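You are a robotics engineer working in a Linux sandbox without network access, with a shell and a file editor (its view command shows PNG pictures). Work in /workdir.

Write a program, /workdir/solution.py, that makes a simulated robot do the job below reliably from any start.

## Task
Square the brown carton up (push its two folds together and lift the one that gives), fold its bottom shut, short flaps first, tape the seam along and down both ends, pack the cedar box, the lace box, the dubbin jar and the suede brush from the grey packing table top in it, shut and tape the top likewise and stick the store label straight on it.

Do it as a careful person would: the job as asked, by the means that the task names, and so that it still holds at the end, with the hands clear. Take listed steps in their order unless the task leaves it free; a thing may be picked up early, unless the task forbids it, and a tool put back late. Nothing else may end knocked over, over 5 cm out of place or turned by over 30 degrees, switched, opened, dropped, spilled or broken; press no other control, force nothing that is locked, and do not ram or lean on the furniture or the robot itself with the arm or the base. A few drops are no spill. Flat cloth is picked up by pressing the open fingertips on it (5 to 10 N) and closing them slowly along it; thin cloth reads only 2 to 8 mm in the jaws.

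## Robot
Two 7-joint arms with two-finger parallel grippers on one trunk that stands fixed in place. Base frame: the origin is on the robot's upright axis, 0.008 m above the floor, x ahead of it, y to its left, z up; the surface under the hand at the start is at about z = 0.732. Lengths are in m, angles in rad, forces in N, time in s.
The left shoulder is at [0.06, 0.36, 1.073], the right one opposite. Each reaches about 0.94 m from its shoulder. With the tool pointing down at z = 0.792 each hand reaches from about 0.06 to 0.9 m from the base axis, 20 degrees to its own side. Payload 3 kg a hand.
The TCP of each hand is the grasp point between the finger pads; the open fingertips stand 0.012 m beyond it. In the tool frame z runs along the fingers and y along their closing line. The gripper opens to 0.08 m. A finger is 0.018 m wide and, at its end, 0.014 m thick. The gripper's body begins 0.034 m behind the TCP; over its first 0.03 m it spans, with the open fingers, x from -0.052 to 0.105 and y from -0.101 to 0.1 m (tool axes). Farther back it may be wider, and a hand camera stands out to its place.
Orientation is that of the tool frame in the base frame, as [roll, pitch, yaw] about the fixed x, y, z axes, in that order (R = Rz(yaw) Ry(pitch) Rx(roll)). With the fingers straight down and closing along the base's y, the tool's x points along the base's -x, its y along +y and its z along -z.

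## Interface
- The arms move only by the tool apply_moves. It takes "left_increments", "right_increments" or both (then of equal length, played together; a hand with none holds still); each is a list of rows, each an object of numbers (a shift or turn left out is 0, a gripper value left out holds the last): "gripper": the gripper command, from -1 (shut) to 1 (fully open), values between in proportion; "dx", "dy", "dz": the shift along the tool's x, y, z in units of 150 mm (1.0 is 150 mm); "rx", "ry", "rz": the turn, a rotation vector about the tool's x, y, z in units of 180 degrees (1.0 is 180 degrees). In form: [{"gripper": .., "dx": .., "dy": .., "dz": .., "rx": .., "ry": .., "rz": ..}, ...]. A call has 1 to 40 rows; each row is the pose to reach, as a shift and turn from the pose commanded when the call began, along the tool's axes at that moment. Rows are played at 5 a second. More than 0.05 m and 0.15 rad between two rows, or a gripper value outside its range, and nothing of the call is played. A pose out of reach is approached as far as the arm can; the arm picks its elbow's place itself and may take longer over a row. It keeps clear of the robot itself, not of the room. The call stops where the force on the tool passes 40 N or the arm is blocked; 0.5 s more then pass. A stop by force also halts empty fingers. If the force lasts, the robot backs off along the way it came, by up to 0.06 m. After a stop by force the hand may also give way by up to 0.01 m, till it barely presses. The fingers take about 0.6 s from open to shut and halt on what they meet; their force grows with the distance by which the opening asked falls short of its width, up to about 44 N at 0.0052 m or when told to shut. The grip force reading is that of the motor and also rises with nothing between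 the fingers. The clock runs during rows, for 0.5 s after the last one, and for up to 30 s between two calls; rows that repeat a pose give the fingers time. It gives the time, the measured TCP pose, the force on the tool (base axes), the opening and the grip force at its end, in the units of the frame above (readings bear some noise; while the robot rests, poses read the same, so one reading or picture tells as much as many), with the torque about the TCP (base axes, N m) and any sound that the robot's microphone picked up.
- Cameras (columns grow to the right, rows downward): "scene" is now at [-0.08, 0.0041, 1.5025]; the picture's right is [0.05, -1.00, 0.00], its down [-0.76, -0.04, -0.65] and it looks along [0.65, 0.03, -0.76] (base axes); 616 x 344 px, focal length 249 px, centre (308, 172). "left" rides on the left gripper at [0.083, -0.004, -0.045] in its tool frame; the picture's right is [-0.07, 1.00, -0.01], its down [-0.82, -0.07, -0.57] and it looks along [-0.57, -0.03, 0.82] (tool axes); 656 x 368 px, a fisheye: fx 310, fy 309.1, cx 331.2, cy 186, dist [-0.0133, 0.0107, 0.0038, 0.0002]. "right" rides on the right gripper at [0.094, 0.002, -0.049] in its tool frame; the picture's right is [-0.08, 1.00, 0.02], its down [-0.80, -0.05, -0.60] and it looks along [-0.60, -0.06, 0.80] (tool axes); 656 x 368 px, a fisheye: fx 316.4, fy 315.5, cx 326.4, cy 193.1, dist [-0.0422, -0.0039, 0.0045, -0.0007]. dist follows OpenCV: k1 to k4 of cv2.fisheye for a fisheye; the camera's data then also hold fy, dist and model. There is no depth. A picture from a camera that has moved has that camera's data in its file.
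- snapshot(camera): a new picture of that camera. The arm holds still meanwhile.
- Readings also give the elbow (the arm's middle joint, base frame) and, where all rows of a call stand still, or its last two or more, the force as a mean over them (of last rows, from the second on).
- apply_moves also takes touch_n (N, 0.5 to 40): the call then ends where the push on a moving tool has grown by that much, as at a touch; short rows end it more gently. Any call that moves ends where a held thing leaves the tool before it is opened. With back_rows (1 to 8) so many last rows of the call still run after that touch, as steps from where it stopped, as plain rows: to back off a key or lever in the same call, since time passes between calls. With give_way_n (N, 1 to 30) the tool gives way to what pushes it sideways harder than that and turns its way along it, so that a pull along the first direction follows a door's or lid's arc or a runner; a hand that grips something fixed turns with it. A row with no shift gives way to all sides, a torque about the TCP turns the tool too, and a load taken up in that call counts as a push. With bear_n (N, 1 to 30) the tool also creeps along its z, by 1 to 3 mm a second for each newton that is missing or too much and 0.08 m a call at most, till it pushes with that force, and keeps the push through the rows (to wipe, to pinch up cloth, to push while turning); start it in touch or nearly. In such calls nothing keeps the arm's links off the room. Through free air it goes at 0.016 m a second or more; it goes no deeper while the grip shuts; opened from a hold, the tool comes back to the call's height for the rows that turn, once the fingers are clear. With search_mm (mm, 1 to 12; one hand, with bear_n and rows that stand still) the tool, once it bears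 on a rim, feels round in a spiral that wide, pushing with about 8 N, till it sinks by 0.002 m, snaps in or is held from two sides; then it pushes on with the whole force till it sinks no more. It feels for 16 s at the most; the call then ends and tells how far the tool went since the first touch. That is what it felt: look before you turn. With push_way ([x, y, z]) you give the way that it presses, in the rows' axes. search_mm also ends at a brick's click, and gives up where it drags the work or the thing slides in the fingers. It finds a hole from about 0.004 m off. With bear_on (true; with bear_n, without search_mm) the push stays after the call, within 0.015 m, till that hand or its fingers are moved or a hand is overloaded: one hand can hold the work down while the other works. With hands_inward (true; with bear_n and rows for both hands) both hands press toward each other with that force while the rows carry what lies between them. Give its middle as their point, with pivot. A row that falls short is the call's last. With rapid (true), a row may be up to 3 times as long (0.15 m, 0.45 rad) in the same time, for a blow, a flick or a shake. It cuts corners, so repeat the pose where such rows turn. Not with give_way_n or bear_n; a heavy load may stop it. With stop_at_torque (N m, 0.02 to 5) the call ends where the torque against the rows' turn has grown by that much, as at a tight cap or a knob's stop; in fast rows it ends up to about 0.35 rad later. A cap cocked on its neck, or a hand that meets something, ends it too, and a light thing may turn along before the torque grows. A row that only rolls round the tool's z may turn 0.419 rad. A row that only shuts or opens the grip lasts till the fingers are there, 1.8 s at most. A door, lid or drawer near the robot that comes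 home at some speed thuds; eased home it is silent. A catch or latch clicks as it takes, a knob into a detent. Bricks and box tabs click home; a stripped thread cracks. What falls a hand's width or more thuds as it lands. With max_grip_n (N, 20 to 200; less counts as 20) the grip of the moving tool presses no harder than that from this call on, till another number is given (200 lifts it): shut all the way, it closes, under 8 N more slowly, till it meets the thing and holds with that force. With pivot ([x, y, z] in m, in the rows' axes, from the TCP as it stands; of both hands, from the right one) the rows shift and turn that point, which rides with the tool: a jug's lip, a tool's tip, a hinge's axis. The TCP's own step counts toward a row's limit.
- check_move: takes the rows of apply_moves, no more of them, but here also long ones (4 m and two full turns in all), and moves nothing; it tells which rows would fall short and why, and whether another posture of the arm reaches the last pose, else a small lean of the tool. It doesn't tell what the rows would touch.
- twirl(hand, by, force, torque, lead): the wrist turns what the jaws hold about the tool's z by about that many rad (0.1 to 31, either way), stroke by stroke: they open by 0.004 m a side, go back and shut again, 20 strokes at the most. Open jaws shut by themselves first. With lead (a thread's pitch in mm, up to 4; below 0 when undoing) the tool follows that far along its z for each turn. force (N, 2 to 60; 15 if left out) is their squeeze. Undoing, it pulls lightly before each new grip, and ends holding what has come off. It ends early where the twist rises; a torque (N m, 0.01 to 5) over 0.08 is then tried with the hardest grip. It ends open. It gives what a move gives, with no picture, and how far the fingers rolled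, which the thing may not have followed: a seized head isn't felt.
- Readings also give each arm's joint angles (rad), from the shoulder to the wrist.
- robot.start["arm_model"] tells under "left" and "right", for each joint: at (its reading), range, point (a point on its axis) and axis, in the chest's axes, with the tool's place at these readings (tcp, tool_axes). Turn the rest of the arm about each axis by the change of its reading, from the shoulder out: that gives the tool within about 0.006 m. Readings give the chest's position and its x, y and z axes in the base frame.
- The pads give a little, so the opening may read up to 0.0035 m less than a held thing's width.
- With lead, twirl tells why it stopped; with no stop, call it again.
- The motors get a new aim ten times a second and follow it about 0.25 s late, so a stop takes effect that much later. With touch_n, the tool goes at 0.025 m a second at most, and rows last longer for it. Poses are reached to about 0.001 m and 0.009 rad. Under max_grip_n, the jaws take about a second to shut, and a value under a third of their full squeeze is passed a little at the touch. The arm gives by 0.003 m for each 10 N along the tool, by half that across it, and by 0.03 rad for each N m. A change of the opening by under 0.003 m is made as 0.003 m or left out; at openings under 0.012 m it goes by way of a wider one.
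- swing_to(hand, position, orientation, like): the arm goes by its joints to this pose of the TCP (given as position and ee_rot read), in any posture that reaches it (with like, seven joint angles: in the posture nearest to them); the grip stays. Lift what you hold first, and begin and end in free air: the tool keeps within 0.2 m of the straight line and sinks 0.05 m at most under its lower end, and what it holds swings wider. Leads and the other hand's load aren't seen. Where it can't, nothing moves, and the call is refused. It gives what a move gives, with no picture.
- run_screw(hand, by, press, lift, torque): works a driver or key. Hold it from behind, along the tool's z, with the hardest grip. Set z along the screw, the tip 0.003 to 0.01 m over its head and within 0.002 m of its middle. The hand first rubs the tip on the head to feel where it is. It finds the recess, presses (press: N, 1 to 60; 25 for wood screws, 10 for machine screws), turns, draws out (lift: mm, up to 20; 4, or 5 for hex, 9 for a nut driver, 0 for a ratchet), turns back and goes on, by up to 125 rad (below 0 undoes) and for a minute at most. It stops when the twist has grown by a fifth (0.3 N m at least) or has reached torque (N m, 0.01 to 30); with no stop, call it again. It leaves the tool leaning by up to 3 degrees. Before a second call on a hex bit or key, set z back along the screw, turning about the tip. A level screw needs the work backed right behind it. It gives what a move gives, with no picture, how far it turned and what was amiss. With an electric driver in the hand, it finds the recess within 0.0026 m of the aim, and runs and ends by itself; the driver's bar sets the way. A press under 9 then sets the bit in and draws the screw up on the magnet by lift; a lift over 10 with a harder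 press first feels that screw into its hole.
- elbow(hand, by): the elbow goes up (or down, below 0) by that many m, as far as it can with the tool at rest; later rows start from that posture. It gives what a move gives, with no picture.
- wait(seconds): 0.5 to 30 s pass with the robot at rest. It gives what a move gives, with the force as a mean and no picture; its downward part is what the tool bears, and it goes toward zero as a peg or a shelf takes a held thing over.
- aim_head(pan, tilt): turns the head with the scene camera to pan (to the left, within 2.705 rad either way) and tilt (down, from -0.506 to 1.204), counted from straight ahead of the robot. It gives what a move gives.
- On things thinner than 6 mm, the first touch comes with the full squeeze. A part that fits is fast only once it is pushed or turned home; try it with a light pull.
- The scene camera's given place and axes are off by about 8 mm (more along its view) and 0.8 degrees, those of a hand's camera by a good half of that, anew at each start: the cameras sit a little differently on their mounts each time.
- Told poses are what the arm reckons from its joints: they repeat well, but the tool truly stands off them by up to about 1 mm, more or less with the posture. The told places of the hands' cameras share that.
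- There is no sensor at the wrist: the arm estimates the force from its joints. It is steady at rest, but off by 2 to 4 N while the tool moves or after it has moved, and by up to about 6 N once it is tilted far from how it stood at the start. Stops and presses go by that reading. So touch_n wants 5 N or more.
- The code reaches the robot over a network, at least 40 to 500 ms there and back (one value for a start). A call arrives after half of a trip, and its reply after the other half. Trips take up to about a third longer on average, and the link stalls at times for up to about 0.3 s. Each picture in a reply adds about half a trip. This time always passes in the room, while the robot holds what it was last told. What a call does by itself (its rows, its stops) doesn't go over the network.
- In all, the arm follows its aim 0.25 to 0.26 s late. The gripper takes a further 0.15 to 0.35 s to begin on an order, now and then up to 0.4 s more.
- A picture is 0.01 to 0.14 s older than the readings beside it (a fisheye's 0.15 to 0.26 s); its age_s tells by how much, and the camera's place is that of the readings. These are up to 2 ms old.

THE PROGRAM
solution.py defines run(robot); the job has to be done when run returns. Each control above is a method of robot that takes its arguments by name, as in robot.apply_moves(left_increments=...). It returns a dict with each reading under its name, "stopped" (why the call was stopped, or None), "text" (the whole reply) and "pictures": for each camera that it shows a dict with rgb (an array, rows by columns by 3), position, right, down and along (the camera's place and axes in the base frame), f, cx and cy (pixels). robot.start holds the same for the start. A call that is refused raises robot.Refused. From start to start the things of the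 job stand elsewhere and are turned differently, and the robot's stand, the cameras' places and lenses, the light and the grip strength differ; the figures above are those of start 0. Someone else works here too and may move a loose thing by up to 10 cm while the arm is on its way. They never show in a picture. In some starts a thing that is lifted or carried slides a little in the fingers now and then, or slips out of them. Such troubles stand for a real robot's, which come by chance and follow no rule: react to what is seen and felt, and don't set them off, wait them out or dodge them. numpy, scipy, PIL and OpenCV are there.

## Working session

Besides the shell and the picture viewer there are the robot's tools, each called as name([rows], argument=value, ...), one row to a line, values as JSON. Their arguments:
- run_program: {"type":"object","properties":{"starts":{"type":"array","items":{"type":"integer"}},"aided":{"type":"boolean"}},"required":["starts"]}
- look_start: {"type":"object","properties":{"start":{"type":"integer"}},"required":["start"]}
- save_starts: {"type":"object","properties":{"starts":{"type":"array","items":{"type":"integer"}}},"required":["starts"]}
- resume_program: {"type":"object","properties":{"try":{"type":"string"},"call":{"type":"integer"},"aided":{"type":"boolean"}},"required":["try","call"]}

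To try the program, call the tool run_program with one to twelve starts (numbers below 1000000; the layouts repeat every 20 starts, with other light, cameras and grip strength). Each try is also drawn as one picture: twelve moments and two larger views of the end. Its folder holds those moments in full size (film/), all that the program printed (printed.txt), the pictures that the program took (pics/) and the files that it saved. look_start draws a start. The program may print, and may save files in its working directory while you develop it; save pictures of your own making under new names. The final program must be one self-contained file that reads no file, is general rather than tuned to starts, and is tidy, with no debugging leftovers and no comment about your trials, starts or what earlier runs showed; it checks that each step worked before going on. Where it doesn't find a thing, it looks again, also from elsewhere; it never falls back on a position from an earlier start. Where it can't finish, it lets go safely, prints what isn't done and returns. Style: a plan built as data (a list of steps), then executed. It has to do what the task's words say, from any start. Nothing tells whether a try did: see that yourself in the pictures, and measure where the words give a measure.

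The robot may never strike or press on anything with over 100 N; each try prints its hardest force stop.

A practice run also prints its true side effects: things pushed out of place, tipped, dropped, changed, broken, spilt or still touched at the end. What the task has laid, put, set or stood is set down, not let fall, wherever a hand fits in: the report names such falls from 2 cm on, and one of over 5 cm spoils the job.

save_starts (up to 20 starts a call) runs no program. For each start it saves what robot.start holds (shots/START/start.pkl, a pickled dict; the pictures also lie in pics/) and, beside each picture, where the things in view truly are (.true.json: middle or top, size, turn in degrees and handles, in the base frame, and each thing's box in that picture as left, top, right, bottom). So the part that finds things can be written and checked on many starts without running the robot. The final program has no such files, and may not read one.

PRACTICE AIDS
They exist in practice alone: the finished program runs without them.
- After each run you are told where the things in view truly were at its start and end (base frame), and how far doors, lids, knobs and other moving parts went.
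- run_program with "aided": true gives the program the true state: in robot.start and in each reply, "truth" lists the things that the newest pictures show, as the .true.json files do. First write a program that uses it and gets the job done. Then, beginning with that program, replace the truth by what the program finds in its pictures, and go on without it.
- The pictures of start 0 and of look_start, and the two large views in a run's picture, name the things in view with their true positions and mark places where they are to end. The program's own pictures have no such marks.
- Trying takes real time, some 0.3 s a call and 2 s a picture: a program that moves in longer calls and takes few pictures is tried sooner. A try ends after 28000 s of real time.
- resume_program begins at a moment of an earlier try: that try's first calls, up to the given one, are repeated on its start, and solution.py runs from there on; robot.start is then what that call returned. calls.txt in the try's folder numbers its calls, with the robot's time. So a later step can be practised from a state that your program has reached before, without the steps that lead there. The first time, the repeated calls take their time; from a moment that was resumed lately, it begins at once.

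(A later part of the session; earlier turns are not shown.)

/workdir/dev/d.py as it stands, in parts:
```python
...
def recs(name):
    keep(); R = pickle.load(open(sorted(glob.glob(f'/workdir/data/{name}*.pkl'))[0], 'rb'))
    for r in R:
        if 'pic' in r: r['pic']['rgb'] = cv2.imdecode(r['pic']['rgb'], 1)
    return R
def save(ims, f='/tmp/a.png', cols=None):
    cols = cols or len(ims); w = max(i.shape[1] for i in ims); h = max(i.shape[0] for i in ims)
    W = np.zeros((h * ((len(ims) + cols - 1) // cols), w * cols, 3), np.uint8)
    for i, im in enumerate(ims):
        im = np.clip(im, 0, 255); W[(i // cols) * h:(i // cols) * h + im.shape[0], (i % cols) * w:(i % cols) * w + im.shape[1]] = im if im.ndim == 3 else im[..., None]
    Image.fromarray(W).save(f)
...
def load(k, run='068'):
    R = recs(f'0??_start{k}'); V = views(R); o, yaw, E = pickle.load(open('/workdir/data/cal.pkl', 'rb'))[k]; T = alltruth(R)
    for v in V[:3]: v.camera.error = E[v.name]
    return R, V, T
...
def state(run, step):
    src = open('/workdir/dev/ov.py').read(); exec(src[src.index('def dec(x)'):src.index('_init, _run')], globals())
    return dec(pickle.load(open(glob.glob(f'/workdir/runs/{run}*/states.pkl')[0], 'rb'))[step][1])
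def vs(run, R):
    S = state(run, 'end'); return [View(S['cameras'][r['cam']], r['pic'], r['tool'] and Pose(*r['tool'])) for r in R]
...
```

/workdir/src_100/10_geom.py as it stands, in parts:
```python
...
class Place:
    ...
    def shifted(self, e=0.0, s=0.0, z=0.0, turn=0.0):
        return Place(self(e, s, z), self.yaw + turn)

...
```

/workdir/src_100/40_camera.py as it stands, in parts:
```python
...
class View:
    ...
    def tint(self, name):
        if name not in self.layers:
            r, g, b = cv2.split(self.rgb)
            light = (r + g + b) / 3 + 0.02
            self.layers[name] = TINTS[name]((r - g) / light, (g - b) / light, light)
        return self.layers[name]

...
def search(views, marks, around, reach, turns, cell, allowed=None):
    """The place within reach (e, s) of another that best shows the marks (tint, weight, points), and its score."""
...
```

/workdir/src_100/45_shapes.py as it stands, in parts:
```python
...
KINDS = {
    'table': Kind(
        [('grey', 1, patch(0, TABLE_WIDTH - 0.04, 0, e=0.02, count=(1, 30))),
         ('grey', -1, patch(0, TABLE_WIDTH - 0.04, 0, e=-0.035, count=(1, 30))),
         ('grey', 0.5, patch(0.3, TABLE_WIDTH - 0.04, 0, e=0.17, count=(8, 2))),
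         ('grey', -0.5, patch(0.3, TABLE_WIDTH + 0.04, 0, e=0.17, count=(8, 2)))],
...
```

run_program(starts=[140,141,142,143,144,145,146,147,148,149,150,151], aided=true)

```text
start 140: the program ran to its end; ended at 872 s after 496 calls; force stops 0; side effects: none; picture: runs/100_start140/film.png
truly, at the start (base frame, m): brown carton middle [0.487, 0.106, 0.734], turned -2.0 degrees; cedar box middle [0.541, 0.416, 0.75], turned -110.0 degrees; brown carton inside top [0.485, 0.061, 0.81], turned -2.0 degrees; lace box middle [0.725, 0.322, 0.745], turned -136.0 degrees; dubbin jar middle [0.53, 0.291, 0.754], turned -115.0 degrees; suede brush middle [0.417, 0.425, 0.748], turned 98.0 degrees; store label middle [0.503, -0.375, 0.807], turned -97.0 degrees; brown carton left bottom flap middle [0.448, 0.022, 0.74], turned to 0.0 degrees (shut 90.0, open 0.0); brown carton front bottom flap middle [0.483, 0.017, 0.734], turned to 0.0 degrees (shut 90.0, open 0.0); red tape gun middle [0.563, -0.223, 0.761], turned -9.0 degrees; brown carton back bottom flap middle [0.633, 0.011, 0.743], turned to 0.0 degrees (shut 90.0, open 0.0); brown carton left wall middle [0.451, 0.107, 0.74], turned to 2.0 degrees (shut 90.0, open 0.0); brown carton back wall middle [0.636, 0.099, 0.743], turned to 178.0 degrees (shut 90.0, open 0.0); brown carton front top flap middle [0.49, 0.194, 0.734], turned to 0.0 degrees (shut 90.0, open 0.0); brown carton left top flap middle [0.455, 0.192, 0.74], turned to 0.0 degrees (shut 90.0, open 0.0); brown carton back top flap middle [0.64, 0.188, 0.743], turned to 0.0 degrees (shut 90.0, open 0.0)
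truly, at the end (base frame, m): brown carton middle [0.565, 0.002, 0.784], turned -174.0 degrees; store label middle [0.556, 0.039, 0.837], turned -83.0 degrees; label feeder middle [0.541, -0.379, 0.769], turned -97.0 degrees
truly, parts that move: brown carton left bottom flap turns from 90 (shut) to 0 (open) degrees: 0 at the start, 0 to 96.7 on the way, 89.7 at the end; brown carton front bottom flap turns from 90 (shut) to 0 (open) degrees: 0 at the start, -2.5 to 90.3 on the way, 90 at the end; brown carton back bottom flap turns from 90 (shut) to 0 (open) degrees: 0 at the start, -2 to 90.3 on the way, 90.1 at the end; brown carton left wall turns from 90 (shut) to 0 (open) degrees: 2 at the start, 2 to 127.5 on the way, 87.5 at the end; brown carton back wall turns from 90 (shut) to 0 (open) degrees: 178 at the start, 52.5 to 178 on the way, 92.5 at the end; brown carton front top flap turns from 90 (shut) to 0 (open) degrees: 0 at the start, -49.7 to 90.3 on the way, 90.3 at the end; brown carton left top flap turns from 90 (shut) to 0 (open) degrees: 0 at the start, 0 to 97.4 on the way, 90 at the end; brown carton back top flap turns from 90 (shut) to 0 (open) degrees: 0 at the start, -49.7 to 90.3 on the way, 90.3 at the end
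The carton is packed, taped and labelled.

start 141: the program ran to its end; ended at 801 s after 448 calls; force stops 0; side effects: none; picture: runs/100_start141/film.png
truly, at the start (base frame, m): brown carton middle [0.515, 0.17, 0.734], turned -74.0 degrees; cedar box middle [0.598, 0.548, 0.75], turned 110.0 degrees; brown carton inside top [0.472, 0.157, 0.81], turned -74.0 degrees; lace box middle [0.615, 0.388, 0.745], turned 10.0 degrees; dubbin jar middle [0.738, 0.259, 0.754], turned 43.0 degrees; suede brush middle [0.496, 0.493, 0.748], turned -139.0 degrees; store label middle [0.676, -0.383, 0.807], turned -62.0 degrees; brown carton back bottom flap middle [0.471, 0.001, 0.743], turned to 0.0 degrees (shut 90.0, open 0.0); brown carton back wall middle [0.557, 0.025, 0.743], turned to 178.0 degrees (shut 90.0, open 0.0); brown carton front bottom flap middle [0.43, 0.145, 0.734], turned to 0.0 degrees (shut 90.0, open 0.0); brown carton left top flap middle [0.587, 0.227, 0.74], turned to 0.0 degrees (shut 90.0, open 0.0); brown carton left bottom flap middle [0.424, 0.18, 0.74], turned to 0.0 degrees (shut 90.0, open 0.0); brown carton left wall middle [0.506, 0.203, 0.74], turned to 2.0 degrees (shut 90.0, open 0.0); brown carton back top flap middle [0.642, 0.05, 0.743], turned to 0.0 degrees (shut 90.0, open 0.0); brown carton front top flap middle [0.601, 0.194, 0.734], turned to 0.0 degrees (shut 90.0, open 0.0); red tape gun middle [0.684, -0.185, 0.761], turned -5.0 degrees
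truly, at the end (base frame, m): brown carton middle [0.555, 0.002, 0.784], turned -174.0 degrees; store label middle [0.543, 0.039, 0.837], turned -82.0 degrees
truly, parts that move: brown carton back bottom flap turns from 90 (shut) to 0 (open) degrees: 0 at the start, -1.9 to 90.3 on the way, 90.1 at the end; brown carton back wall turns from 90 (shut) to 0 (open) degrees: 178 at the start, 52.7 to 178 on the way, 92.5 at the end; brown carton front bottom flap turns from 90 (shut) to 0 (open) degrees: 0 at the start, -2.5 to 90.3 on the way, 90 at the end; brown carton left top flap turns from 90 (shut) to 0 (open) degrees: 0 at the start, 0 to 97.8 on the way, 90 at the end; brown carton left bottom flap turns from 90 (shut) to 0 (open) degrees: 0 at the start, 0 to 99.1 on the way, 89.8 at the end; brown carton left wall turns from 90 (shut) to 0 (open) degrees: 2 at the start, 2 to 127.3 on the way, 87.5 at the end; brown carton back top flap turns from 90 (shut) to 0 (open) degrees: 0 at the start, -49.1 to 90.3 on the way, 90.3 at the end; brown carton front top flap turns from 90 (shut) to 0 (open) degrees: 0 at the start, -49.6 to 90.3 on the way, 90.3 at the end
The carton is packed, taped and labelled.

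start 142: the program ran to its end; ended at 917 s after 484 calls; force stops 0; side effects: none; picture: runs/100_start142/film.png
truly, at the start (base frame, m): brown carton middle [0.48, 0.045, 0.747], turned -123.0 degrees; cedar box middle [0.675, 0.282, 0.764], turned -102.0 degrees; brown carton inside top [0.442, 0.069, 0.824], turned -123.0 degrees; lace box middle [0.53, 0.223, 0.759], turned 180.0 degrees; dubbin jar middle [0.372, 0.351, 0.768], turned 45.0 degrees; suede brush middle [0.531, 0.36, 0.762], turned 37.0 degrees; store label middle [0.419, -0.533, 0.821], turned -97.0 degrees; leaflet middle [0.757, -0.116, 0.878], turned -107.0 degrees; brown carton left bottom flap middle [0.428, 0.121, 0.754], turned to 0.0 degrees (shut 90.0, open 0.0); brown carton left wall middle [0.499, 0.074, 0.754], turned to 2.0 degrees (shut 90.0, open 0.0); brown carton front bottom flap middle [0.405, 0.093, 0.747], turned to 0.0 degrees (shut 90.0, open 0.0); brown carton back top flap middle [0.472, -0.129, 0.757], turned to 0.0 degrees (shut 90.0, open 0.0); brown carton front top flap middle [0.554, -0.004, 0.747], turned to 0.0 degrees (shut 90.0, open 0.0); brown carton left top flap middle [0.57, 0.027, 0.754], turned to 0.0 degrees (shut 90.0, open 0.0); brown carton back wall middle [0.398, -0.081, 0.757], turned to 178.0 degrees (shut 90.0, open 0.0); red tape gun middle [0.412, -0.326, 0.775], turned -23.0 degrees
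truly, at the end (base frame, m): brown carton middle [0.496, 0.025, 0.798], turned -179.0 degrees; store label middle [0.486, 0.062, 0.851], turned -88.0 degrees; label feeder middle [0.457, -0.537, 0.783], turned -97.0 degrees; red tape gun middle [0.416, -0.324, 0.775], turned -22.0 degrees
truly, parts that move: brown carton left bottom flap turns from 90 (shut) to 0 (open) degrees: 0 at the start, 0 to 100.6 on the way, 89.7 at the end; brown carton left wall turns from 90 (shut) to 0 (open) degrees: 2 at the start, 2 to 127.6 on the way, 87.5 at the end; brown carton front bottom flap turns from 90 (shut) to 0 (open) degrees: 0 at the start, -2.4 to 90.3 on the way, 90 at the end; brown carton back top flap turns from 90 (shut) to 0 (open) degrees: 0 at the start, -49.5 to 90.3 on the way, 90.3 at the end; brown carton front top flap turns from 90 (shut) to 0 (open) degrees: 0 at the start, -49.2 to 90.3 on the way, 90.3 at the end; brown carton left top flap turns from 90 (shut) to 0 (open) degrees: 0 at the start, 0 to 98 on the way, 90 at the end; brown carton back wall turns from 90 (shut) to 0 (open) degrees: 178 at the start, 52.4 to 178 on the way, 92.5 at the end; brown carton right top flap turns from 90 (shut) to 0 (open) degrees: -0 at the start, -0 to 97.6 on the way, 90 at the end
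The carton is packed, taped and labelled.

start 143: the program ran to its end; ended at 1084 s after 459 calls; force stops 0; side effects: none; picture: runs/100_start143/film.png
truly, at the start (base frame, m): cedar box middle [0.641, 0.515, 0.763], turned -10.0 degrees; brown carton inside top [0.641, 0.315, 0.823], turned -173.0 degrees; lace box middle [0.527, 0.458, 0.758], turned -99.0 degrees; dubbin jar middle [0.558, 0.667, 0.767], turned 76.0 degrees; suede brush middle [0.43, 0.589, 0.761], turned -93.0 degrees; store label middle [0.671, -0.254, 0.82], turned -76.0 degrees; brown carton back top flap middle [0.508, 0.164, 0.756], turned to 0.0 degrees (shut 90.0, open 0.0); red tape gun middle [0.643, -0.103, 0.774], turned 24.0 degrees; brown carton right top flap middle [0.473, 0.164, 0.749], turned to -0.0 degrees (shut 90.0, open 0.0); brown carton front top flap middle [0.657, 0.182, 0.747], turned to 0.0 degrees (shut 90.0, open 0.0); brown carton left top flap middle [0.691, 0.19, 0.753], turned to 0.0 degrees (shut 90.0, open 0.0); brown carton back wall middle [0.498, 0.252, 0.756], turned to 178.0 degrees (shut 90.0, open 0.0); brown carton right wall middle [0.463, 0.248, 0.749], turned to 2.0 degrees (shut 90.0, open 0.0); brown carton left wall middle [0.681, 0.274, 0.753], turned to 2.0 degrees (shut 90.0, open 0.0); label feeder middle [0.708, -0.245, 0.782], turned -76.0 degrees; brown carton back bottom flap middle [0.487, 0.34, 0.756], turned to 0.0 degrees (shut 90.0, open 0.0)
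truly, at the end (base frame, m): brown carton middle [0.503, 0.102, 0.797], turned -171.0 degrees; store label middle [0.488, 0.142, 0.85], turned -82.0 degrees; brown carton back top flap middle [0.48, 0.215, 0.848], turned to 90.2 degrees (shut 90.0, open 0.0); brown carton back wall middle [0.474, 0.253, 0.797], turned to 92.5 degrees (shut 90.0, open 0.0); brown carton right top flap middle [0.416, 0.168, 0.844], turned to 90.0 degrees (shut 90.0, open 0.0)
truly, parts that move: brown carton back top flap turns from 90 (shut) to 0 (open) degrees: 0 at the start, -50 to 90.3 on the way, 90.2 at the end; brown carton right top flap turns from 90 (shut) to 0 (open) degrees: -0 at the start, -0.1 to 96.5 on the way, 90 at the end; brown carton front top flap turns from 90 (shut) to 0 (open) degrees: 0 at the start, -48.5 to 90.3 on the way, 90.3 at the end; brown carton left top flap turns from 90 (shut) to 0 (open) degrees: 0 at the start, 0 to 97.7 on the way, 90 at the end; brown carton back wall turns from 90 (shut) to 0 (open) degrees: 178 at the start, 52.6 to 178 on the way, 92.5 at the end; brown carton right wall turns from 90 (shut) to 0 (open) degrees: 2 at the start, 2 to 127.4 on the way, 87.5 at the end; brown carton left wall turns from 90 (shut) to 0 (open) degrees: 2 at the start, 2 to 127.4 on the way, 87.5 at the end; brown carton back bottom flap turns from 90 (shut) to 0 (open) degrees: 0 at the start, -1.9 to 90.3 on the way, 90.1 at the end
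The carton is packed, taped and labelled.

start 144: the program ran to its end; ended at 954 s after 455 calls; force stops 0; side effects: none; picture: runs/100_start144/film.png
truly, at the start (base frame, m): brown carton middle [0.541, 0.052, 0.745], turned -94.0 degrees; cedar box middle [0.622, 0.439, 0.762], turned -30.0 degrees; brown carton inside top [0.496, 0.055, 0.822], turned -94.0 degrees; lace box middle [0.639, 0.25, 0.757], turned 108.0 degrees; dubbin jar middle [0.483, 0.305, 0.766], turned 76.0 degrees; suede brush middle [0.473, 0.403, 0.76], turned 45.0 degrees; store label middle [0.486, -0.475, 0.819], turned -104.0 degrees; brown carton back top flap middle [0.618, -0.105, 0.755], turned to 0.0 degrees (shut 90.0, open 0.0); brown carton back wall middle [0.529, -0.098, 0.755], turned to 178.0 degrees (shut 90.0, open 0.0); brown carton front top flap middle [0.629, 0.045, 0.745], turned to 0.0 degrees (shut 90.0, open 0.0); red tape gun middle [0.549, -0.292, 0.773], turned 2.0 degrees; brown carton left top flap middle [0.628, 0.08, 0.752], turned to 0.0 degrees (shut 90.0, open 0.0); leaflet middle [0.941, -0.043, 0.876], turned -97.0 degrees; brown carton back bottom flap middle [0.441, -0.091, 0.755], turned to 0.0 degrees (shut 90.0, open 0.0); brown carton left wall middle [0.544, 0.087, 0.752], turned to 2.0 degrees (shut 90.0, open 0.0); brown carton front bottom flap middle [0.452, 0.059, 0.745], turned to 0.0 degrees (shut 90.0, open 0.0)
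truly, at the end (base frame, m): brown carton middle [0.564, -0.038, 0.796], turned 180.0 degrees; store label middle [0.556, 0.001, 0.849], turned -89.0 degrees; label feeder middle [0.523, -0.484, 0.781], turned -104.0 degrees
truly, parts that move: brown carton back top flap turns from 90 (shut) to 0 (open) degrees: 0 at the start, -49.6 to 90.3 on the way, 90.3 at the end; brown carton back wall turns from 90 (shut) to 0 (open) degrees: 178 at the start, 52.6 to 178 on the way, 92.5 at the end; brown carton front top flap turns from 90 (shut) to 0 (open) degrees: 0 at the start, -50.2 to 90.3 on the way, 90.3 at the end; brown carton left top flap turns from 90 (shut) to 0 (open) degrees: 0 at the start, 0 to 97.1 on the way, 90 at the end; brown carton back bottom flap turns from 90 (shut) to 0 (open) degrees: 0 at the start, -1.8 to 90.3 on the way, 90 at the end; brown carton left wall turns from 90 (shut) to 0 (open) degrees: 2 at the start, 2 to 127.4 on the way, 87.5 at the end; brown carton front bottom flap turns from 90 (shut) to 0 (open) degrees: 0 at the start, -2.4 to 90.3 on the way, 90 at the end; brown carton left bottom flap turns from 90 (shut) to 0 (open) degrees: 0 at the start, 0 to 100.5 on the way, 89.7 at the end
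The carton is packed, taped and labelled.

start 145: the program ran to its end; ended at 906 s after 506 calls; force stops 0; side effects: none; picture: runs/100_start145/film.png
truly, at the start (base frame, m): brown carton middle [0.548, -0.058, 0.749], turned -100.0 degrees; cedar box middle [0.643, 0.218, 0.766], turned -43.0 degrees; brown carton inside top [0.504, -0.051, 0.826], turned -100.0 degrees; lace box middle [0.763, 0.099, 0.761], turned 171.0 degrees; dubbin jar middle [0.72, -0.095, 0.77], turned 149.0 degrees; suede brush middle [0.448, 0.3, 0.764], turned 90.0 degrees; store label middle [0.446, -0.568, 0.823], turned -100.0 degrees; brown carton back top flap middle [0.61, -0.221, 0.758], turned to 0.0 degrees (shut 90.0, open 0.0); brown carton back wall middle [0.522, -0.206, 0.758], turned to 178.0 degrees (shut 90.0, open 0.0); brown carton back bottom flap middle [0.435, -0.191, 0.758], turned to 0.0 degrees (shut 90.0, open 0.0); red tape gun middle [0.501, -0.417, 0.777], turned 13.0 degrees; brown carton left wall middle [0.553, -0.023, 0.756], turned to 2.0 degrees (shut 90.0, open 0.0); brown carton left bottom flap middle [0.47, -0.009, 0.756], turned to 0.0 degrees (shut 90.0, open 0.0); brown carton front top flap middle [0.635, -0.073, 0.749], turned to 0.0 degrees (shut 90.0, open 0.0); brown carton left top flap middle [0.637, -0.038, 0.756], turned to 0.0 degrees (shut 90.0, open 0.0); brown carton front bottom flap middle [0.46, -0.043, 0.749], turned to 0.0 degrees (shut 90.0, open 0.0)
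truly, at the end (base frame, m): brown carton middle [0.553, -0.001, 0.8], turned -175.0 degrees; store label middle [0.543, 0.038, 0.852], turned -85.0 degrees; label feeder middle [0.483, -0.575, 0.785], turned -100.0 degrees; red tape gun middle [0.507, -0.417, 0.777], turned 13.0 degrees
truly, parts that move: brown carton back top flap turns from 90 (shut) to 0 (open) degrees: 0 at the start, -49 to 90.3 on the way, 90.3 at the end; brown carton back wall turns from 90 (shut) to 0 (open) degrees: 178 at the start, 52.6 to 178 on the way, 92.5 at the end; brown carton back bottom flap turns from 90 (shut) to 0 (open) degrees: 0 at the start, -1.8 to 90.3 on the way, 90.1 at the end; brown carton left wall turns from 90 (shut) to 0 (open) degrees: 2 at the start, 2 to 127.4 on the way, 87.5 at the end; brown carton left bottom flap turns from 90 (shut) to 0 (open) degrees: 0 at the start, 0 to 97.2 on the way, 89.7 at the end; brown carton front top flap turns from 90 (shut) to 0 (open) degrees: 0 at the start, -49.9 to 90.3 on the way, 90.3 at the end; brown carton left top flap turns from 90 (shut) to 0 (open) degrees: 0 at the start, 0 to 97 on the way, 90 at the end; brown carton front bottom flap turns from 90 (shut) to 0 (open) degrees: 0 at the start, -2.4 to 90.3 on the way, 90 at the end
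The carton is packed, taped and labelled.

start 146: the program ran to its end; ended at 825 s after 462 calls; force stops 0; side effects: none; picture: runs/100_start146/film.png
truly, at the start (base frame, m): brown carton middle [0.548, 0.187, 0.738], turned -57.0 degrees; cedar box middle [0.695, 0.505, 0.754], turned 167.0 degrees; brown carton inside top [0.511, 0.163, 0.815], turned -57.0 degrees; lace box middle [0.595, 0.401, 0.749], turned -108.0 degrees; dubbin jar middle [0.546, 0.496, 0.758], turned -147.0 degrees; suede brush middle [0.726, 0.332, 0.752], turned -126.0 degrees; store label middle [0.635, -0.396, 0.811], turned -46.0 degrees; brown carton left wall middle [0.529, 0.217, 0.745], turned to 2.0 degrees (shut 90.0, open 0.0); brown carton left top flap middle [0.6, 0.263, 0.745], turned to 0.0 degrees (shut 90.0, open 0.0); brown carton back bottom flap middle [0.556, 0.013, 0.747], turned to 0.1 degrees (shut 90.0, open 0.0); brown carton left bottom flap middle [0.458, 0.17, 0.745], turned to 0.0 degrees (shut 90.0, open 0.0); brown carton front bottom flap middle [0.474, 0.139, 0.738], turned to 0.0 degrees (shut 90.0, open 0.0); brown carton front top flap middle [0.622, 0.236, 0.738], turned to 0.0 degrees (shut 90.0, open 0.0); brown carton back wall middle [0.63, 0.062, 0.747], turned to 178.0 degrees (shut 90.0, open 0.0); red tape gun middle [0.695, -0.15, 0.765], turned -33.0 degrees
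truly, at the end (base frame, m): brown carton middle [0.55, 0.053, 0.788], turned -177.0 degrees; store label middle [0.518, 0.089, 0.841], turned -86.0 degrees
truly, parts that move: brown carton left wall turns from 90 (shut) to 0 (open) degrees: 2 at the start, 2 to 126.9 on the way, 87.5 at the end; brown carton left top flap turns from 90 (shut) to 0 (open) degrees: 0 at the start, 0 to 97.9 on the way, 90 at the end; brown carton back bottom flap turns from 90 (shut) to 0 (open) degrees: 0.1 at the start, -2 to 90.3 on the way, 90.1 at the end; brown carton left bottom flap turns from 90 (shut) to 0 (open) degrees: 0 at the start, 0 to 97 on the way, 89.7 at the end; brown carton front bottom flap turns from 90 (shut) to 0 (open) degrees: 0 at the start, -2.4 to 90.3 on the way, 90 at the end; brown carton front top flap turns from 90 (shut) to 0 (open) degrees: 0 at the start, -49.4 to 90.3 on the way, 90.3 at the end; brown carton back wall turns from 90 (shut) to 0 (open) degrees: 178 at the start, 53.1 to 178 on the way, 92.5 at the end; brown carton right bottom flap turns from 90 (shut) to 0 (open) degrees: -0 at the start, -0.1 to 98.5 on the way, 89.8 at the end
The carton is packed, taped and labelled.

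start 147: the program ran to its end; ended at 202 s after 150 calls; force stops 0; side effects: none; picture: runs/100_start147/film.png
truly, at the start (base frame, m): brown carton middle [0.619, 0.074, 0.738], turned -108.0 degrees; cedar box middle [0.618, 0.253, 0.754], turned -11.0 degrees; brown carton inside top [0.577, 0.088, 0.815], turned -108.0 degrees; lace box middle [0.812, 0.264, 0.749], turned 60.0 degrees; dubbin jar middle [0.523, 0.325, 0.758], turned -73.0 degrees; suede brush middle [0.61, 0.429, 0.752], turned 66.0 degrees; store label middle [0.693, -0.465, 0.811], turned -92.0 degrees; brown carton back wall middle [0.572, -0.069, 0.747], turned to 178.0 degrees (shut 90.0, open 0.0); brown carton back bottom flap middle [0.488, -0.041, 0.747], turned to 0.0 degrees (shut 90.0, open 0.0); brown carton back top flap middle [0.657, -0.096, 0.747], turned to 0.0 degrees (shut 90.0, open 0.0); red tape gun middle [0.63, -0.315, 0.765], turned 35.0 degrees; brown carton front bottom flap middle [0.535, 0.102, 0.738], turned to 0.0 degrees (shut 90.0, open 0.0); brown carton left bottom flap middle [0.549, 0.134, 0.744], turned to 0.0 degrees (shut 90.0, open 0.0); brown carton left wall middle [0.63, 0.107, 0.744], turned to 2.0 degrees (shut 90.0, open 0.0); brown carton front top flap middle [0.703, 0.046, 0.738], turned to 0.0 degrees (shut 90.0, open 0.0); brown carton left top flap middle [0.711, 0.081, 0.744], turned to 0.0 degrees (shut 90.0, open 0.0)
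truly, at the end (base frame, m): cedar box middle [0.618, 0.253, 0.754], turned -11.0 degrees; brown carton inside top [0.58, 0.085, 0.815], turned -108.0 degrees; lace box middle [0.812, 0.264, 0.749], turned 60.0 degrees; dubbin jar middle [0.523, 0.325, 0.758], turned -73.0 degrees; suede brush middle [0.61, 0.429, 0.752], turned 66.0 degrees; store label middle [0.693, -0.465, 0.811], turned -92.0 degrees
truly, parts that move: brown carton back wall turns from 90 (shut) to 0 (open) degrees: 178 at the start, 178 to 178 on the way, 178 at the end; brown carton back bottom flap turns from 90 (shut) to 0 (open) degrees: 0 at the start, 0 to 0 on the way, 0 at the end; brown carton back top flap turns from 90 (shut) to 0 (open) degrees: 0 at the start, 0 to 0 on the way, 0 at the end; brown carton front bottom flap turns from 90 (shut) to 0 (open) degrees: 0 at the start, 0 to 0 on the way, 0 at the end; brown carton left bottom flap turns from 90 (shut) to 0 (open) degrees: 0 at the start, 0 to 0 on the way, 0 at the end; brown carton left wall turns from 90 (shut) to 0 (open) degrees: 2 at the start, 2 to 2 on the way, 2 at the end; brown carton front top flap turns from 90 (shut) to 0 (open) degrees: 0 at the start, 0 to 0 on the way, 0 at the end; brown carton left top flap turns from 90 (shut) to 0 (open) degrees: 0 at the start, 0 to 0 on the way, 0 at the end
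Trying to find the things: the blue store box is not seen
Trying to find the things: the blue store box is not seen
Trying to find the things: the blue store box is not seen
Trying to find the things: the blue store box is not seen
Trying to find the things: the blue store box is not seen
Trying to find the things: the blue store box is not seen
Not done: find the things; make room on the table; slide the flat carton clear; square the carton up; stand it bottom up; fold the short bottom flaps; turn the seam toward the robot; fold the long bottom flaps; tape the bottom; turn the carton over; bend the long top flaps out; pack the suede brush; pack the cedar box; pack the lace box; pack the dubbin jar; fold the short top flaps; fold the long top flaps; tape the top; lay the label on; press the label down; take the hands away

start 148: the program ran to its end; ended at 988 s after 461 calls; force stops 0; side effects: none; picture: runs/100_start148/film.png
truly, at the start (base frame, m): brown carton middle [0.602, 0.133, 0.74], turned -74.0 degrees; cedar box middle [0.63, 0.483, 0.756], turned -44.0 degrees; brown carton inside top [0.559, 0.12, 0.817], turned -74.0 degrees; lace box middle [0.551, 0.3, 0.751], turned -3.0 degrees; dubbin jar middle [0.431, 0.359, 0.76], turned -13.0 degrees; suede brush middle [0.504, 0.526, 0.754], turned -8.0 degrees; store label middle [0.522, -0.356, 0.813], turned -101.0 degrees; brown carton back bottom flap middle [0.558, -0.036, 0.749], turned to 0.0 degrees (shut 90.0, open 0.0); red tape gun middle [0.572, -0.191, 0.767], turned -13.0 degrees; brown carton back wall middle [0.644, -0.011, 0.749], turned to 178.0 degrees (shut 90.0, open 0.0); brown carton front bottom flap middle [0.517, 0.108, 0.74], turned to 0.0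 degrees (shut 90.0, open 0.0); brown carton left bottom flap middle [0.511, 0.143, 0.746], turned to 0.0 degrees (shut 90.0, open 0.0); brown carton left wall middle [0.592, 0.166, 0.746], turned to 2.0 degrees (shut 90.0, open 0.0); brown carton left top flap middle [0.674, 0.19, 0.746], turned to 0.0 degrees (shut 90.0, open 0.0); brown carton back top flap middle [0.729, 0.014, 0.749], turned to 0.0 degrees (shut 90.0, open 0.0); label feeder middle [0.56, -0.363, 0.776], turned -101.0 degrees
truly, at the end (base frame, m): brown carton middle [0.557, 0.033, 0.791], turned -178.0 degrees; store label middle [0.55, 0.068, 0.843], turned -86.0 degrees; label feeder middle [0.559, -0.363, 0.776], turned -101.0 degrees
truly, parts that move: brown carton back bottom flap turns from 90 (shut) to 0 (open) degrees: 0 at the start, -1.9 to 90.3 on the way, 90 at the end; brown carton back wall turns from 90 (shut) to 0 (open) degrees: 178 at the start, 52.2 to 178 on the way, 92.5 at the end; brown carton front bottom flap turns from 90 (shut) to 0 (open) degrees: 0 at the start, -2.4 to 90.3 on the way, 90 at the end; brown carton left bottom flap turns from 90 (shut) to 0 (open) degrees: 0 at the start, 0 to 97.8 on the way, 89.7 at the end; brown carton left wall turns from 90 (shut) to 0 (open) degrees: 2 at the start, 2 to 127.8 on the way, 87.5 at the end; brown carton left top flap turns from 90 (shut) to 0 (open) degrees: 0 at the start, 0 to 97.5 on the way, 90 at the end; brown carton back top flap turns from 90 (shut) to 0 (open) degrees: 0 at the start, -49.4 to 90.3 on the way, 90.2 at the end; brown carton right bottom flap turns from 90 (shut) to 0 (open) degrees: -0 at the start, -0 to 97.6 on the way, 89.7 at the end
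The carton is packed, taped and labelled.

start 149: the program ran to its end; ended at 1192 s after 523 calls; force stops 0; side effects: none; picture: runs/100_start149/film.png
truly, at the start (base frame, m): brown carton middle [0.39, 0.039, 0.735], turned -78.0 degrees; cedar box middle [0.634, 0.083, 0.751], turned 39.0 degrees; brown carton inside top [0.346, 0.03, 0.812], turned -78.0 degrees; lace box middle [0.626, 0.29, 0.746], turned 1.0 degrees; dubbin jar middle [0.602, -0.054, 0.755], turned -179.0 degrees; suede brush middle [0.462, 0.365, 0.749], turned -175.0 degrees; store label middle [0.467, -0.526, 0.808], turned -121.0 degrees; brown carton left top flap middle [0.466, 0.09, 0.741], turned to 0.0 degrees (shut 90.0, open 0.0); brown carton back top flap middle [0.507, -0.09, 0.744], turned to 0.0 degrees (shut 90.0, open 0.0); brown carton front top flap middle [0.477, 0.057, 0.735], turned to 0.0 degrees (shut 90.0, open 0.0); brown carton left wall middle [0.383, 0.073, 0.741], turned to 2.0 degrees (shut 90.0, open 0.0); brown carton back wall middle [0.42, -0.108, 0.744], turned to 178.0 degrees (shut 90.0, open 0.0); red tape gun middle [0.517, -0.351, 0.762], turned -29.0 degrees; brown carton back bottom flap middle [0.333, -0.126, 0.744], turned to 0.0 degrees (shut 90.0, open 0.0); brown carton left bottom flap middle [0.299, 0.056, 0.741], turned to 0.0 degrees (shut 90.0, open 0.0); brown carton front bottom flap middle [0.303, 0.021, 0.735], turned to 0.0 degrees (shut 90.0, open 0.0)
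truly, at the end (base frame, m): brown carton middle [0.556, -0.018, 0.786], turned -178.0 degrees; store label middle [0.548, 0.021, 0.838], turned -87.0 degrees; label feeder middle [0.5, -0.545, 0.771], turned -121.0 degrees; red tape gun middle [0.52, -0.352, 0.762], turned -29.0 degrees
truly, parts that move: brown carton left top flap turns from 90 (shut) to 0 (open) degrees: 0 at the start, 0 to 97.4 on the way, 90 at the end; brown carton back top flap turns from 90 (shut) to 0 (open) degrees: 0 at the start, -49.2 to 90.3 on the way, 90.3 at the end; brown carton front top flap turns from 90 (shut) to 0 (open) degrees: 0 at the start, -49.1 to 90.3 on the way, 90.3 at the end; brown carton left wall turns from 90 (shut) to 0 (open) degrees: 2 at the start, 2 to 127.4 on the way, 87.5 at the end; brown carton back wall turns from 90 (shut) to 0 (open) degrees: 178 at the start, 52.6 to 178 on the way, 92.5 at the end; brown carton back bottom flap turns from 90 (shut) to 0 (open) degrees: 0 at the start, -1.9 to 90.3 on the way, 90 at the end; brown carton left bottom flap turns from 90 (shut) to 0 (open) degrees: 0 at the start, 0 to 98.1 on the way, 89.7 at the end; brown carton front bottom flap turns from 90 (shut) to 0 (open) degrees: 0 at the start, -2.5 to 90.3 on the way, 90 at the end
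Trying to tape the bottom: the right hand is empty
The carton is packed, taped and labelled.

start 150: the program ran to its end; ended at 901 s after 494 calls; force stops 0; side effects: none; picture: runs/100_start150/film.png
truly, at the start (base frame, m): brown carton middle [0.682, -0.004, 0.743], turned -80.0 degrees; cedar box middle [0.776, 0.306, 0.759], turned 116.0 degrees; brown carton inside top [0.638, -0.012, 0.819], turned -80.0 degrees; lace box middle [0.758, 0.187, 0.754], turned 65.0 degrees; dubbin jar middle [0.613, 0.173, 0.763], turned 160.0 degrees; suede brush middle [0.601, 0.36, 0.757], turned -104.0 degrees; store label middle [0.572, -0.542, 0.816], turned -97.0 degrees; brown carton back bottom flap middle [0.621, -0.168, 0.752], turned to 0.0 degrees (shut 90.0, open 0.0); brown carton back wall middle [0.709, -0.152, 0.752], turned to 178.0 degrees (shut 90.0, open 0.0); red tape gun middle [0.681, -0.377, 0.77], turned -14.0 degrees; brown carton front bottom flap middle [0.594, -0.02, 0.743], turned to 0.0 degrees (shut 90.0, open 0.0); brown carton back top flap middle [0.796, -0.136, 0.752], turned to 0.0 degrees (shut 90.0, open 0.0); brown carton left bottom flap middle [0.592, 0.015, 0.749], turned to 0.0 degrees (shut 90.0, open 0.0); brown carton left wall middle [0.675, 0.03, 0.749], turned to 2.0 degrees (shut 90.0, open 0.0); label feeder middle [0.609, -0.547, 0.778], turned -97.0 degrees; brown carton left top flap middle [0.759, 0.045, 0.749], turned to 0.0 degrees (shut 90.0, open 0.0)
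truly, at the end (base frame, m): brown carton middle [0.583, -0.008, 0.793], turned -174.0 degrees; store label middle [0.571, 0.031, 0.846], turned -85.0 degrees; label feeder middle [0.609, -0.547, 0.778], turned -97.0 degrees
truly, parts that move: brown carton back bottom flap turns from 90 (shut) to 0 (open) degrees: 0 at the start, -2 to 90.3 on the way, 90.1 at the end; brown carton back wall turns from 90 (shut) to 0 (open) degrees: 178 at the start, 52.3 to 178 on the way, 92.5 at the end; brown carton front bottom flap turns from 90 (shut) to 0 (open) degrees: 0 at the start, -2.4 to 90.3 on the way, 90.1 at the end; brown carton back top flap turns from 90 (shut) to 0 (open) degrees: 0 at the start, -49.3 to 90.3 on the way, 90.3 at the end; brown carton left bottom flap turns from 90 (shut) to 0 (open) degrees: 0 at the start, 0 to 99.5 on the way, 89.8 at the end; brown carton left wall turns from 90 (shut) to 0 (open) degrees: 2 at the start, 2 to 127.7 on the way, 87.5 at the end; brown carton left top flap turns from 90 (shut) to 0 (open) degrees: 0 at the start, 0 to 97 on the way, 90 at the end; brown carton right bottom flap turns from 90 (shut) to 0 (open) degrees: -0 at the start, -0 to 96.8 on the way, 89.8 at the end
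The carton is packed, taped and labelled.

start 151: the program ran to its end; ended at 847 s after 455 calls; force stops 0; side effects: none; picture: runs/100_start151/film.png
truly, at the start (base frame, m): brown carton middle [0.45, 0.145, 0.746], turned -98.0 degrees; cedar box middle [0.512, 0.431, 0.762], turned -165.0 degrees; brown carton inside top [0.406, 0.151, 0.823], turned -98.0 degrees; lace box middle [0.611, 0.337, 0.757], turned 40.0 degrees; dubbin jar middle [0.468, 0.33, 0.767], turned -58.0 degrees; suede brush middle [0.721, 0.472, 0.76], turned -84.0 degrees; store label middle [0.523, -0.374, 0.819], turned -116.0 degrees; brown carton back top flap middle [0.518, -0.016, 0.755], turned to 0.0 degrees (shut 90.0, open 0.0); brown carton back wall middle [0.43, -0.004, 0.755], turned to 178.0 degrees (shut 90.0, open 0.0); red tape gun middle [0.551, -0.207, 0.773], turned -17.0 degrees; brown carton front top flap middle [0.538, 0.132, 0.746], turned to 0.0 degrees (shut 90.0, open 0.0); brown carton left top flap middle [0.539, 0.168, 0.753], turned to 0.0 degrees (shut 90.0, open 0.0); brown carton back bottom flap middle [0.342, 0.009, 0.755], turned to 0.0 degrees (shut 90.0, open 0.0); brown carton left wall middle [0.455, 0.18, 0.753], turned to 2.0 degrees (shut 90.0, open 0.0); brown carton left bottom flap middle [0.371, 0.191, 0.753], turned to 0.0 degrees (shut 90.0, open 0.0); brown carton front bottom flap middle [0.363, 0.157, 0.746], turned to 0.0 degrees (shut 90.0, open 0.0)
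truly, at the end (base frame, m): brown carton middle [0.56, 0.005, 0.797], turned -174.0 degrees; store label middle [0.549, 0.043, 0.849], turned -83.0 degrees; label feeder middle [0.557, -0.39, 0.782], turned -115.0 degrees
truly, parts that move: brown carton back top flap turns from 90 (shut) to 0 (open) degrees: 0 at the start, -49.4 to 90.3 on the way, 90.3 at the end; brown carton back wall turns from 90 (shut) to 0 (open) degrees: 178 at the start, 52.8 to 178 on the way, 92.5 at the end; brown carton front top flap turns from 90 (shut) to 0 (open) degrees: 0 at the start, -49.2 to 90.3 on the way, 90.3 at the end; brown carton left top flap turns from 90 (shut) to 0 (open) degrees: 0 at the start, 0 to 97.5 on the way, 90 at the end; brown carton back bottom flap turns from 90 (shut) to 0 (open) degrees: 0 at the start, -2 to 90.3 on the way, 90.1 at the end; brown carton left wall turns from 90 (shut) to 0 (open) degrees: 2 at the start, 2 to 127.2 on the way, 87.5 at the end; brown carton left bottom flap turns from 90 (shut) to 0 (open) degrees: 0 at the start, 0 to 97.6 on the way, 89.8 at the end; brown carton front bottom flap turns from 90 (shut) to 0 (open) degrees: 0 at the start, -2.5 to 90.3 on the way, 90 at the end
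The carton is packed, taped and labelled.
```

```bash
cd /workdir && cat > /tmp/t.py <<'E'
exec(open('/workdir/dev/d.py').read())
run='100_start147'; R=recs(run)[:3]; V=vs(run,R); S=state(run,'end'); ims=[]
t=S['things']['table']; print(t.values)
for r,v in zip(R,V):
    print(r['cam'], v.camera.hue); ims+=[r['pic']['rgb'], v.tint('blue')*255]
k=KINDS['blue store box']; print(search(V,k.marks,t.shifted(0.6,0.4),(0.2,0.25),np.arange(-25,25,6),k.cell)[1])
save(ims,cols=2)
E
python3 /tmp/t.py
```

```text
[ 0.4238 -0.0243  0.736   1.1327]
left [1.0561 1.0587 0.8856]
right [1.0379 1.0079 0.9541]
scene [1.0279 1.051  0.9211]
0.4102932810783386
```

View /tmp/a.png

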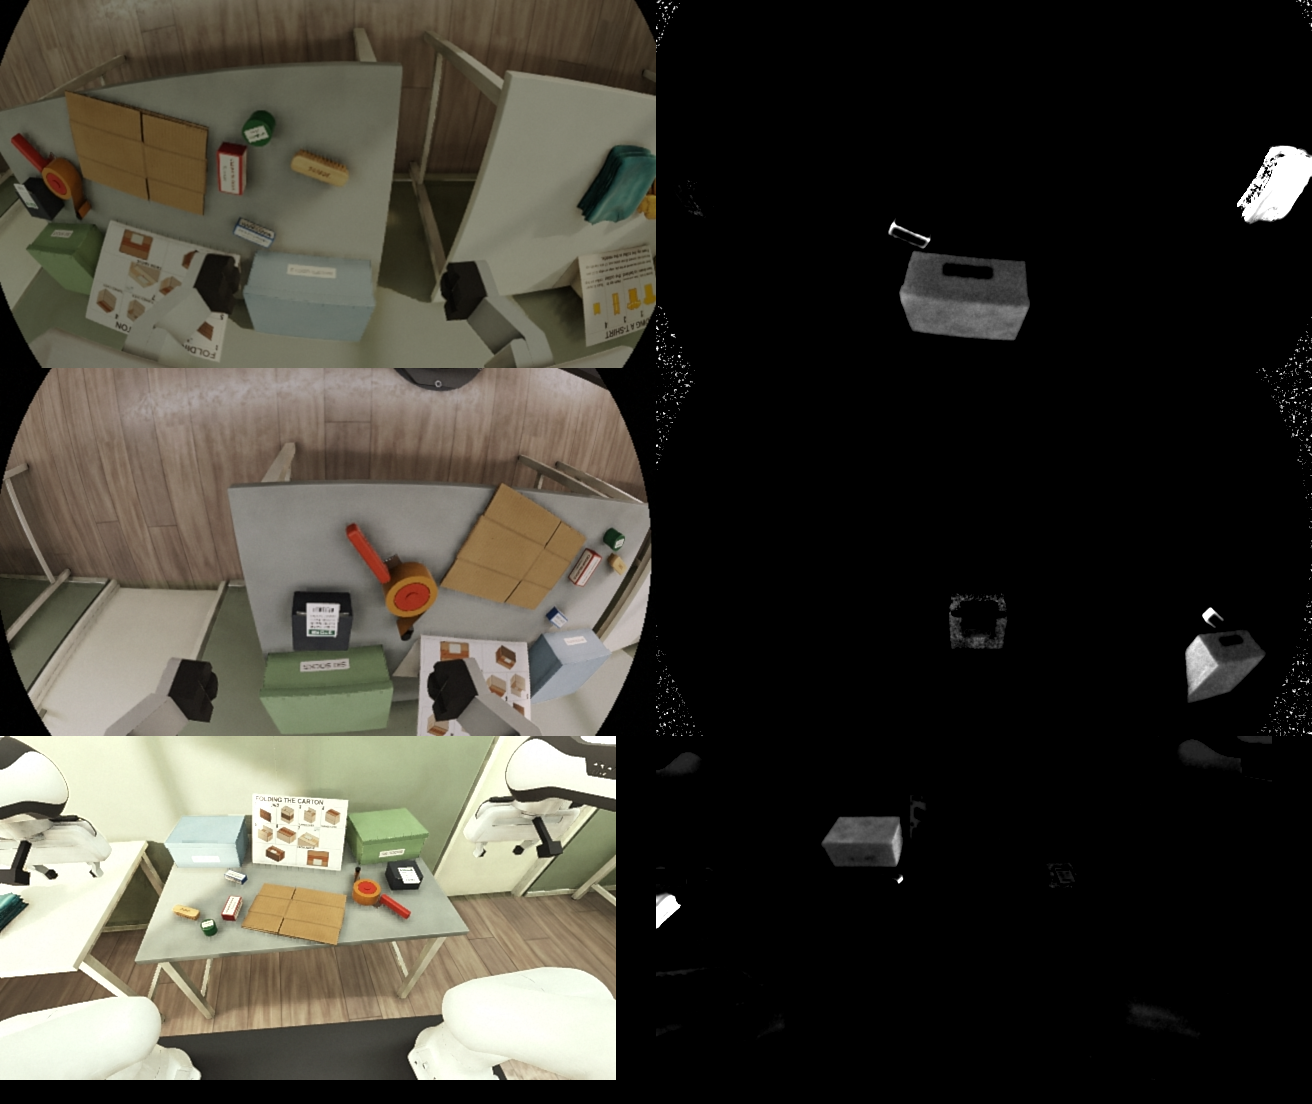

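save_starts(starts=[1000,1001,1002,1003,1004,1005,1006,1007,1008,1009,1010,1011,1012,1013,1014,1015,1016,1017,1018,1019])

```text
shots/1000: start.pkl, pics/000_scene.true.json, pics/000_right.true.json, pics/000_left.true.json
shots/1001: start.pkl, pics/000_scene.true.json, pics/000_right.true.json, pics/000_left.true.json
shots/1002: start.pkl, pics/000_scene.true.json, pics/000_right.true.json, pics/000_left.true.json
shots/1003: start.pkl, pics/000_scene.true.json, pics/000_right.true.json, pics/000_left.true.json
shots/1004: start.pkl, pics/000_scene.true.json, pics/000_right.true.json, pics/000_left.true.json
shots/1005: start.pkl, pics/000_scene.true.json, pics/000_right.true.json, pics/000_left.true.json
shots/1006: start.pkl, pics/000_scene.true.json, pics/000_right.true.json, pics/000_left.true.json
shots/1007: start.pkl, pics/000_scene.true.json, pics/000_right.true.json, pics/000_left.true.json
shots/1008: start.pkl, pics/000_scene.true.json, pics/000_right.true.json, pics/000_left.true.json
shots/1009: start.pkl, pics/000_scene.true.json, pics/000_right.true.json, pics/000_left.true.json
shots/1010: start.pkl, pics/000_scene.true.json, pics/000_right.true.json, pics/000_left.true.json
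shots/1011: start.pkl, pics/000_scene.true.json, pics/000_right.true.json, pics/000_left.true.json
shots/1012: start.pkl, pics/000_scene.true.json, pics/000_right.true.json, pics/000_left.true.json
shots/1013: start.pkl, pics/000_scene.true.json, pics/000_right.true.json, pics/000_left.true.json
shots/1014: start.pkl, pics/000_scene.true.json, pics/000_right.true.json, pics/000_left.true.json
shots/1015: start.pkl, pics/000_scene.true.json, pics/000_right.true.json, pics/000_left.true.json
shots/1016: start.pkl, pics/000_scene.true.json, pics/000_right.true.json, pics/000_left.true.json
shots/1017: start.pkl, pics/000_scene.true.json, pics/000_right.true.json, pics/000_left.true.json
shots/1018: start.pkl, pics/000_scene.true.json, pics/000_right.true.json, pics/000_left.true.json
shots/1019: start.pkl, pics/000_scene.true.json, pics/000_right.true.json, pics/000_left.true.json
```

```bash
cd /workdir; du -sh shots/1000; df -h . | tail -1; python3 -c "
import json
d=json.load(open('shots/1000/pics/000_scene.true.json')); d=d if isinstance(d,list) else d.get('things',d)
print([x['name'] for x in d]); print(d[1])"
```

```text
3.1M	shots/1000
/dev/vda        252G  9.1G   73G  12% /
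['brown carton', 'cedar box', 'brown carton inside', 'lace box', 'dubbin jar', 'suede brush', 'store label', 'brown carton left top flap', 'brown carton front top flap', 'brown carton left bottom flap', 'brown carton front bottom flap', 'red tape gun', 'brown carton back bottom flap', 'brown carton back top flap', 'brown carton left wall', 'brown carton back wall']
{'name': 'cedar box', 'centre': [0.541, 0.416, 0.75], 'size': [0.1, 0.05, 0.036], 'yaw': -110.0, 'tilt': 0, 'foot_top_z': [0.732, 0.768], 'box': [210, 162, 237, 180]}
```

save_starts(starts=[1020,1021,1022,1023,1024,1025,1026,1027,1028,1029,1030,1031,1032,1033,1034,1035,1036,1037,1038,1039])

```text
shots/1020: start.pkl, pics/000_scene.true.json, pics/000_right.true.json, pics/000_left.true.json
shots/1021: start.pkl, pics/000_scene.true.json, pics/000_right.true.json, pics/000_left.true.json
shots/1022: start.pkl, pics/000_scene.true.json, pics/000_right.true.json, pics/000_left.true.json
shots/1023: start.pkl, pics/000_scene.true.json, pics/000_right.true.json, pics/000_left.true.json
shots/1024: start.pkl, pics/000_scene.true.json, pics/000_right.true.json, pics/000_left.true.json
shots/1025: start.pkl, pics/000_scene.true.json, pics/000_right.true.json, pics/000_left.true.json
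shots/1026: start.pkl, pics/000_scene.true.json, pics/000_right.true.json, pics/000_left.true.json
shots/1027: start.pkl, pics/000_scene.true.json, pics/000_right.true.json, pics/000_left.true.json
shots/1028: start.pkl, pics/000_scene.true.json, pics/000_right.true.json, pics/000_left.true.json
shots/1029: start.pkl, pics/000_scene.true.json, pics/000_right.true.json, pics/000_left.true.json
shots/1030: start.pkl, pics/000_scene.true.json, pics/000_right.true.json, pics/000_left.true.json
shots/1031: start.pkl, pics/000_scene.true.json, pics/000_right.true.json, pics/000_left.true.json
shots/1032: start.pkl, pics/000_scene.true.json, pics/000_right.true.json, pics/000_left.true.json
shots/1033: start.pkl, pics/000_scene.true.json, pics/000_right.true.json, pics/000_left.true.json
shots/1034: start.pkl, pics/000_scene.true.json, pics/000_right.true.json, pics/000_left.true.json
shots/1035: start.pkl, pics/000_scene.true.json, pics/000_right.true.json, pics/000_left.true.json
shots/1036: start.pkl, pics/000_scene.true.json, pics/000_right.true.json, pics/000_left.true.json
shots/1037: start.pkl, pics/000_scene.true.json, pics/000_right.true.json, pics/000_left.true.json
shots/1038: start.pkl, pics/000_scene.true.json, pics/000_right.true.json, pics/000_left.true.json
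shots/1039: start.pkl, pics/000_scene.true.json, pics/000_right.true.json, pics/000_left.true.json
```

save_starts(starts=[1040,1041,1042,1043,1044,1045,1046,1047,1048,1049,1050,1051,1052,1053,1054,1055,1056,1057,1058,1059])

```text
shots/1040: start.pkl, pics/000_scene.true.json, pics/000_right.true.json, pics/000_left.true.json
shots/1041: start.pkl, pics/000_scene.true.json, pics/000_right.true.json, pics/000_left.true.json
shots/1042: start.pkl, pics/000_scene.true.json, pics/000_right.true.json, pics/000_left.true.json
shots/1043: start.pkl, pics/000_scene.true.json, pics/000_right.true.json, pics/000_left.true.json
shots/1044: start.pkl, pics/000_scene.true.json, pics/000_right.true.json, pics/000_left.true.json
shots/1045: start.pkl, pics/000_scene.true.json, pics/000_right.true.json, pics/000_left.true.json
shots/1046: start.pkl, pics/000_scene.true.json, pics/000_right.true.json, pics/000_left.true.json
shots/1047: start.pkl, pics/000_scene.true.json, pics/000_right.true.json, pics/000_left.true.json
shots/1048: start.pkl, pics/000_scene.true.json, pics/000_right.true.json, pics/000_left.true.json
shots/1049: start.pkl, pics/000_scene.true.json, pics/000_right.true.json, pics/000_left.true.json
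shots/1050: start.pkl, pics/000_scene.true.json, pics/000_right.true.json, pics/000_left.true.json
shots/1051: start.pkl, pics/000_scene.true.json, pics/000_right.true.json, pics/000_left.true.json
shots/1052: start.pkl, pics/000_scene.true.json, pics/000_right.true.json, pics/000_left.true.json
shots/1053: start.pkl, pics/000_scene.true.json, pics/000_right.true.json, pics/000_left.true.json
shots/1054: start.pkl, pics/000_scene.true.json, pics/000_right.true.json, pics/000_left.true.json
shots/1055: start.pkl, pics/000_scene.true.json, pics/000_right.true.json, pics/000_left.true.json
shots/1056: start.pkl, pics/000_scene.true.json, pics/000_right.true.json, pics/000_left.true.json
shots/1057: start.pkl, pics/000_scene.true.json, pics/000_right.true.json, pics/000_left.true.json
shots/1058: start.pkl, pics/000_scene.true.json, pics/000_right.true.json, pics/000_left.true.json
shots/1059: start.pkl, pics/000_scene.true.json, pics/000_right.true.json, pics/000_left.true.json
```

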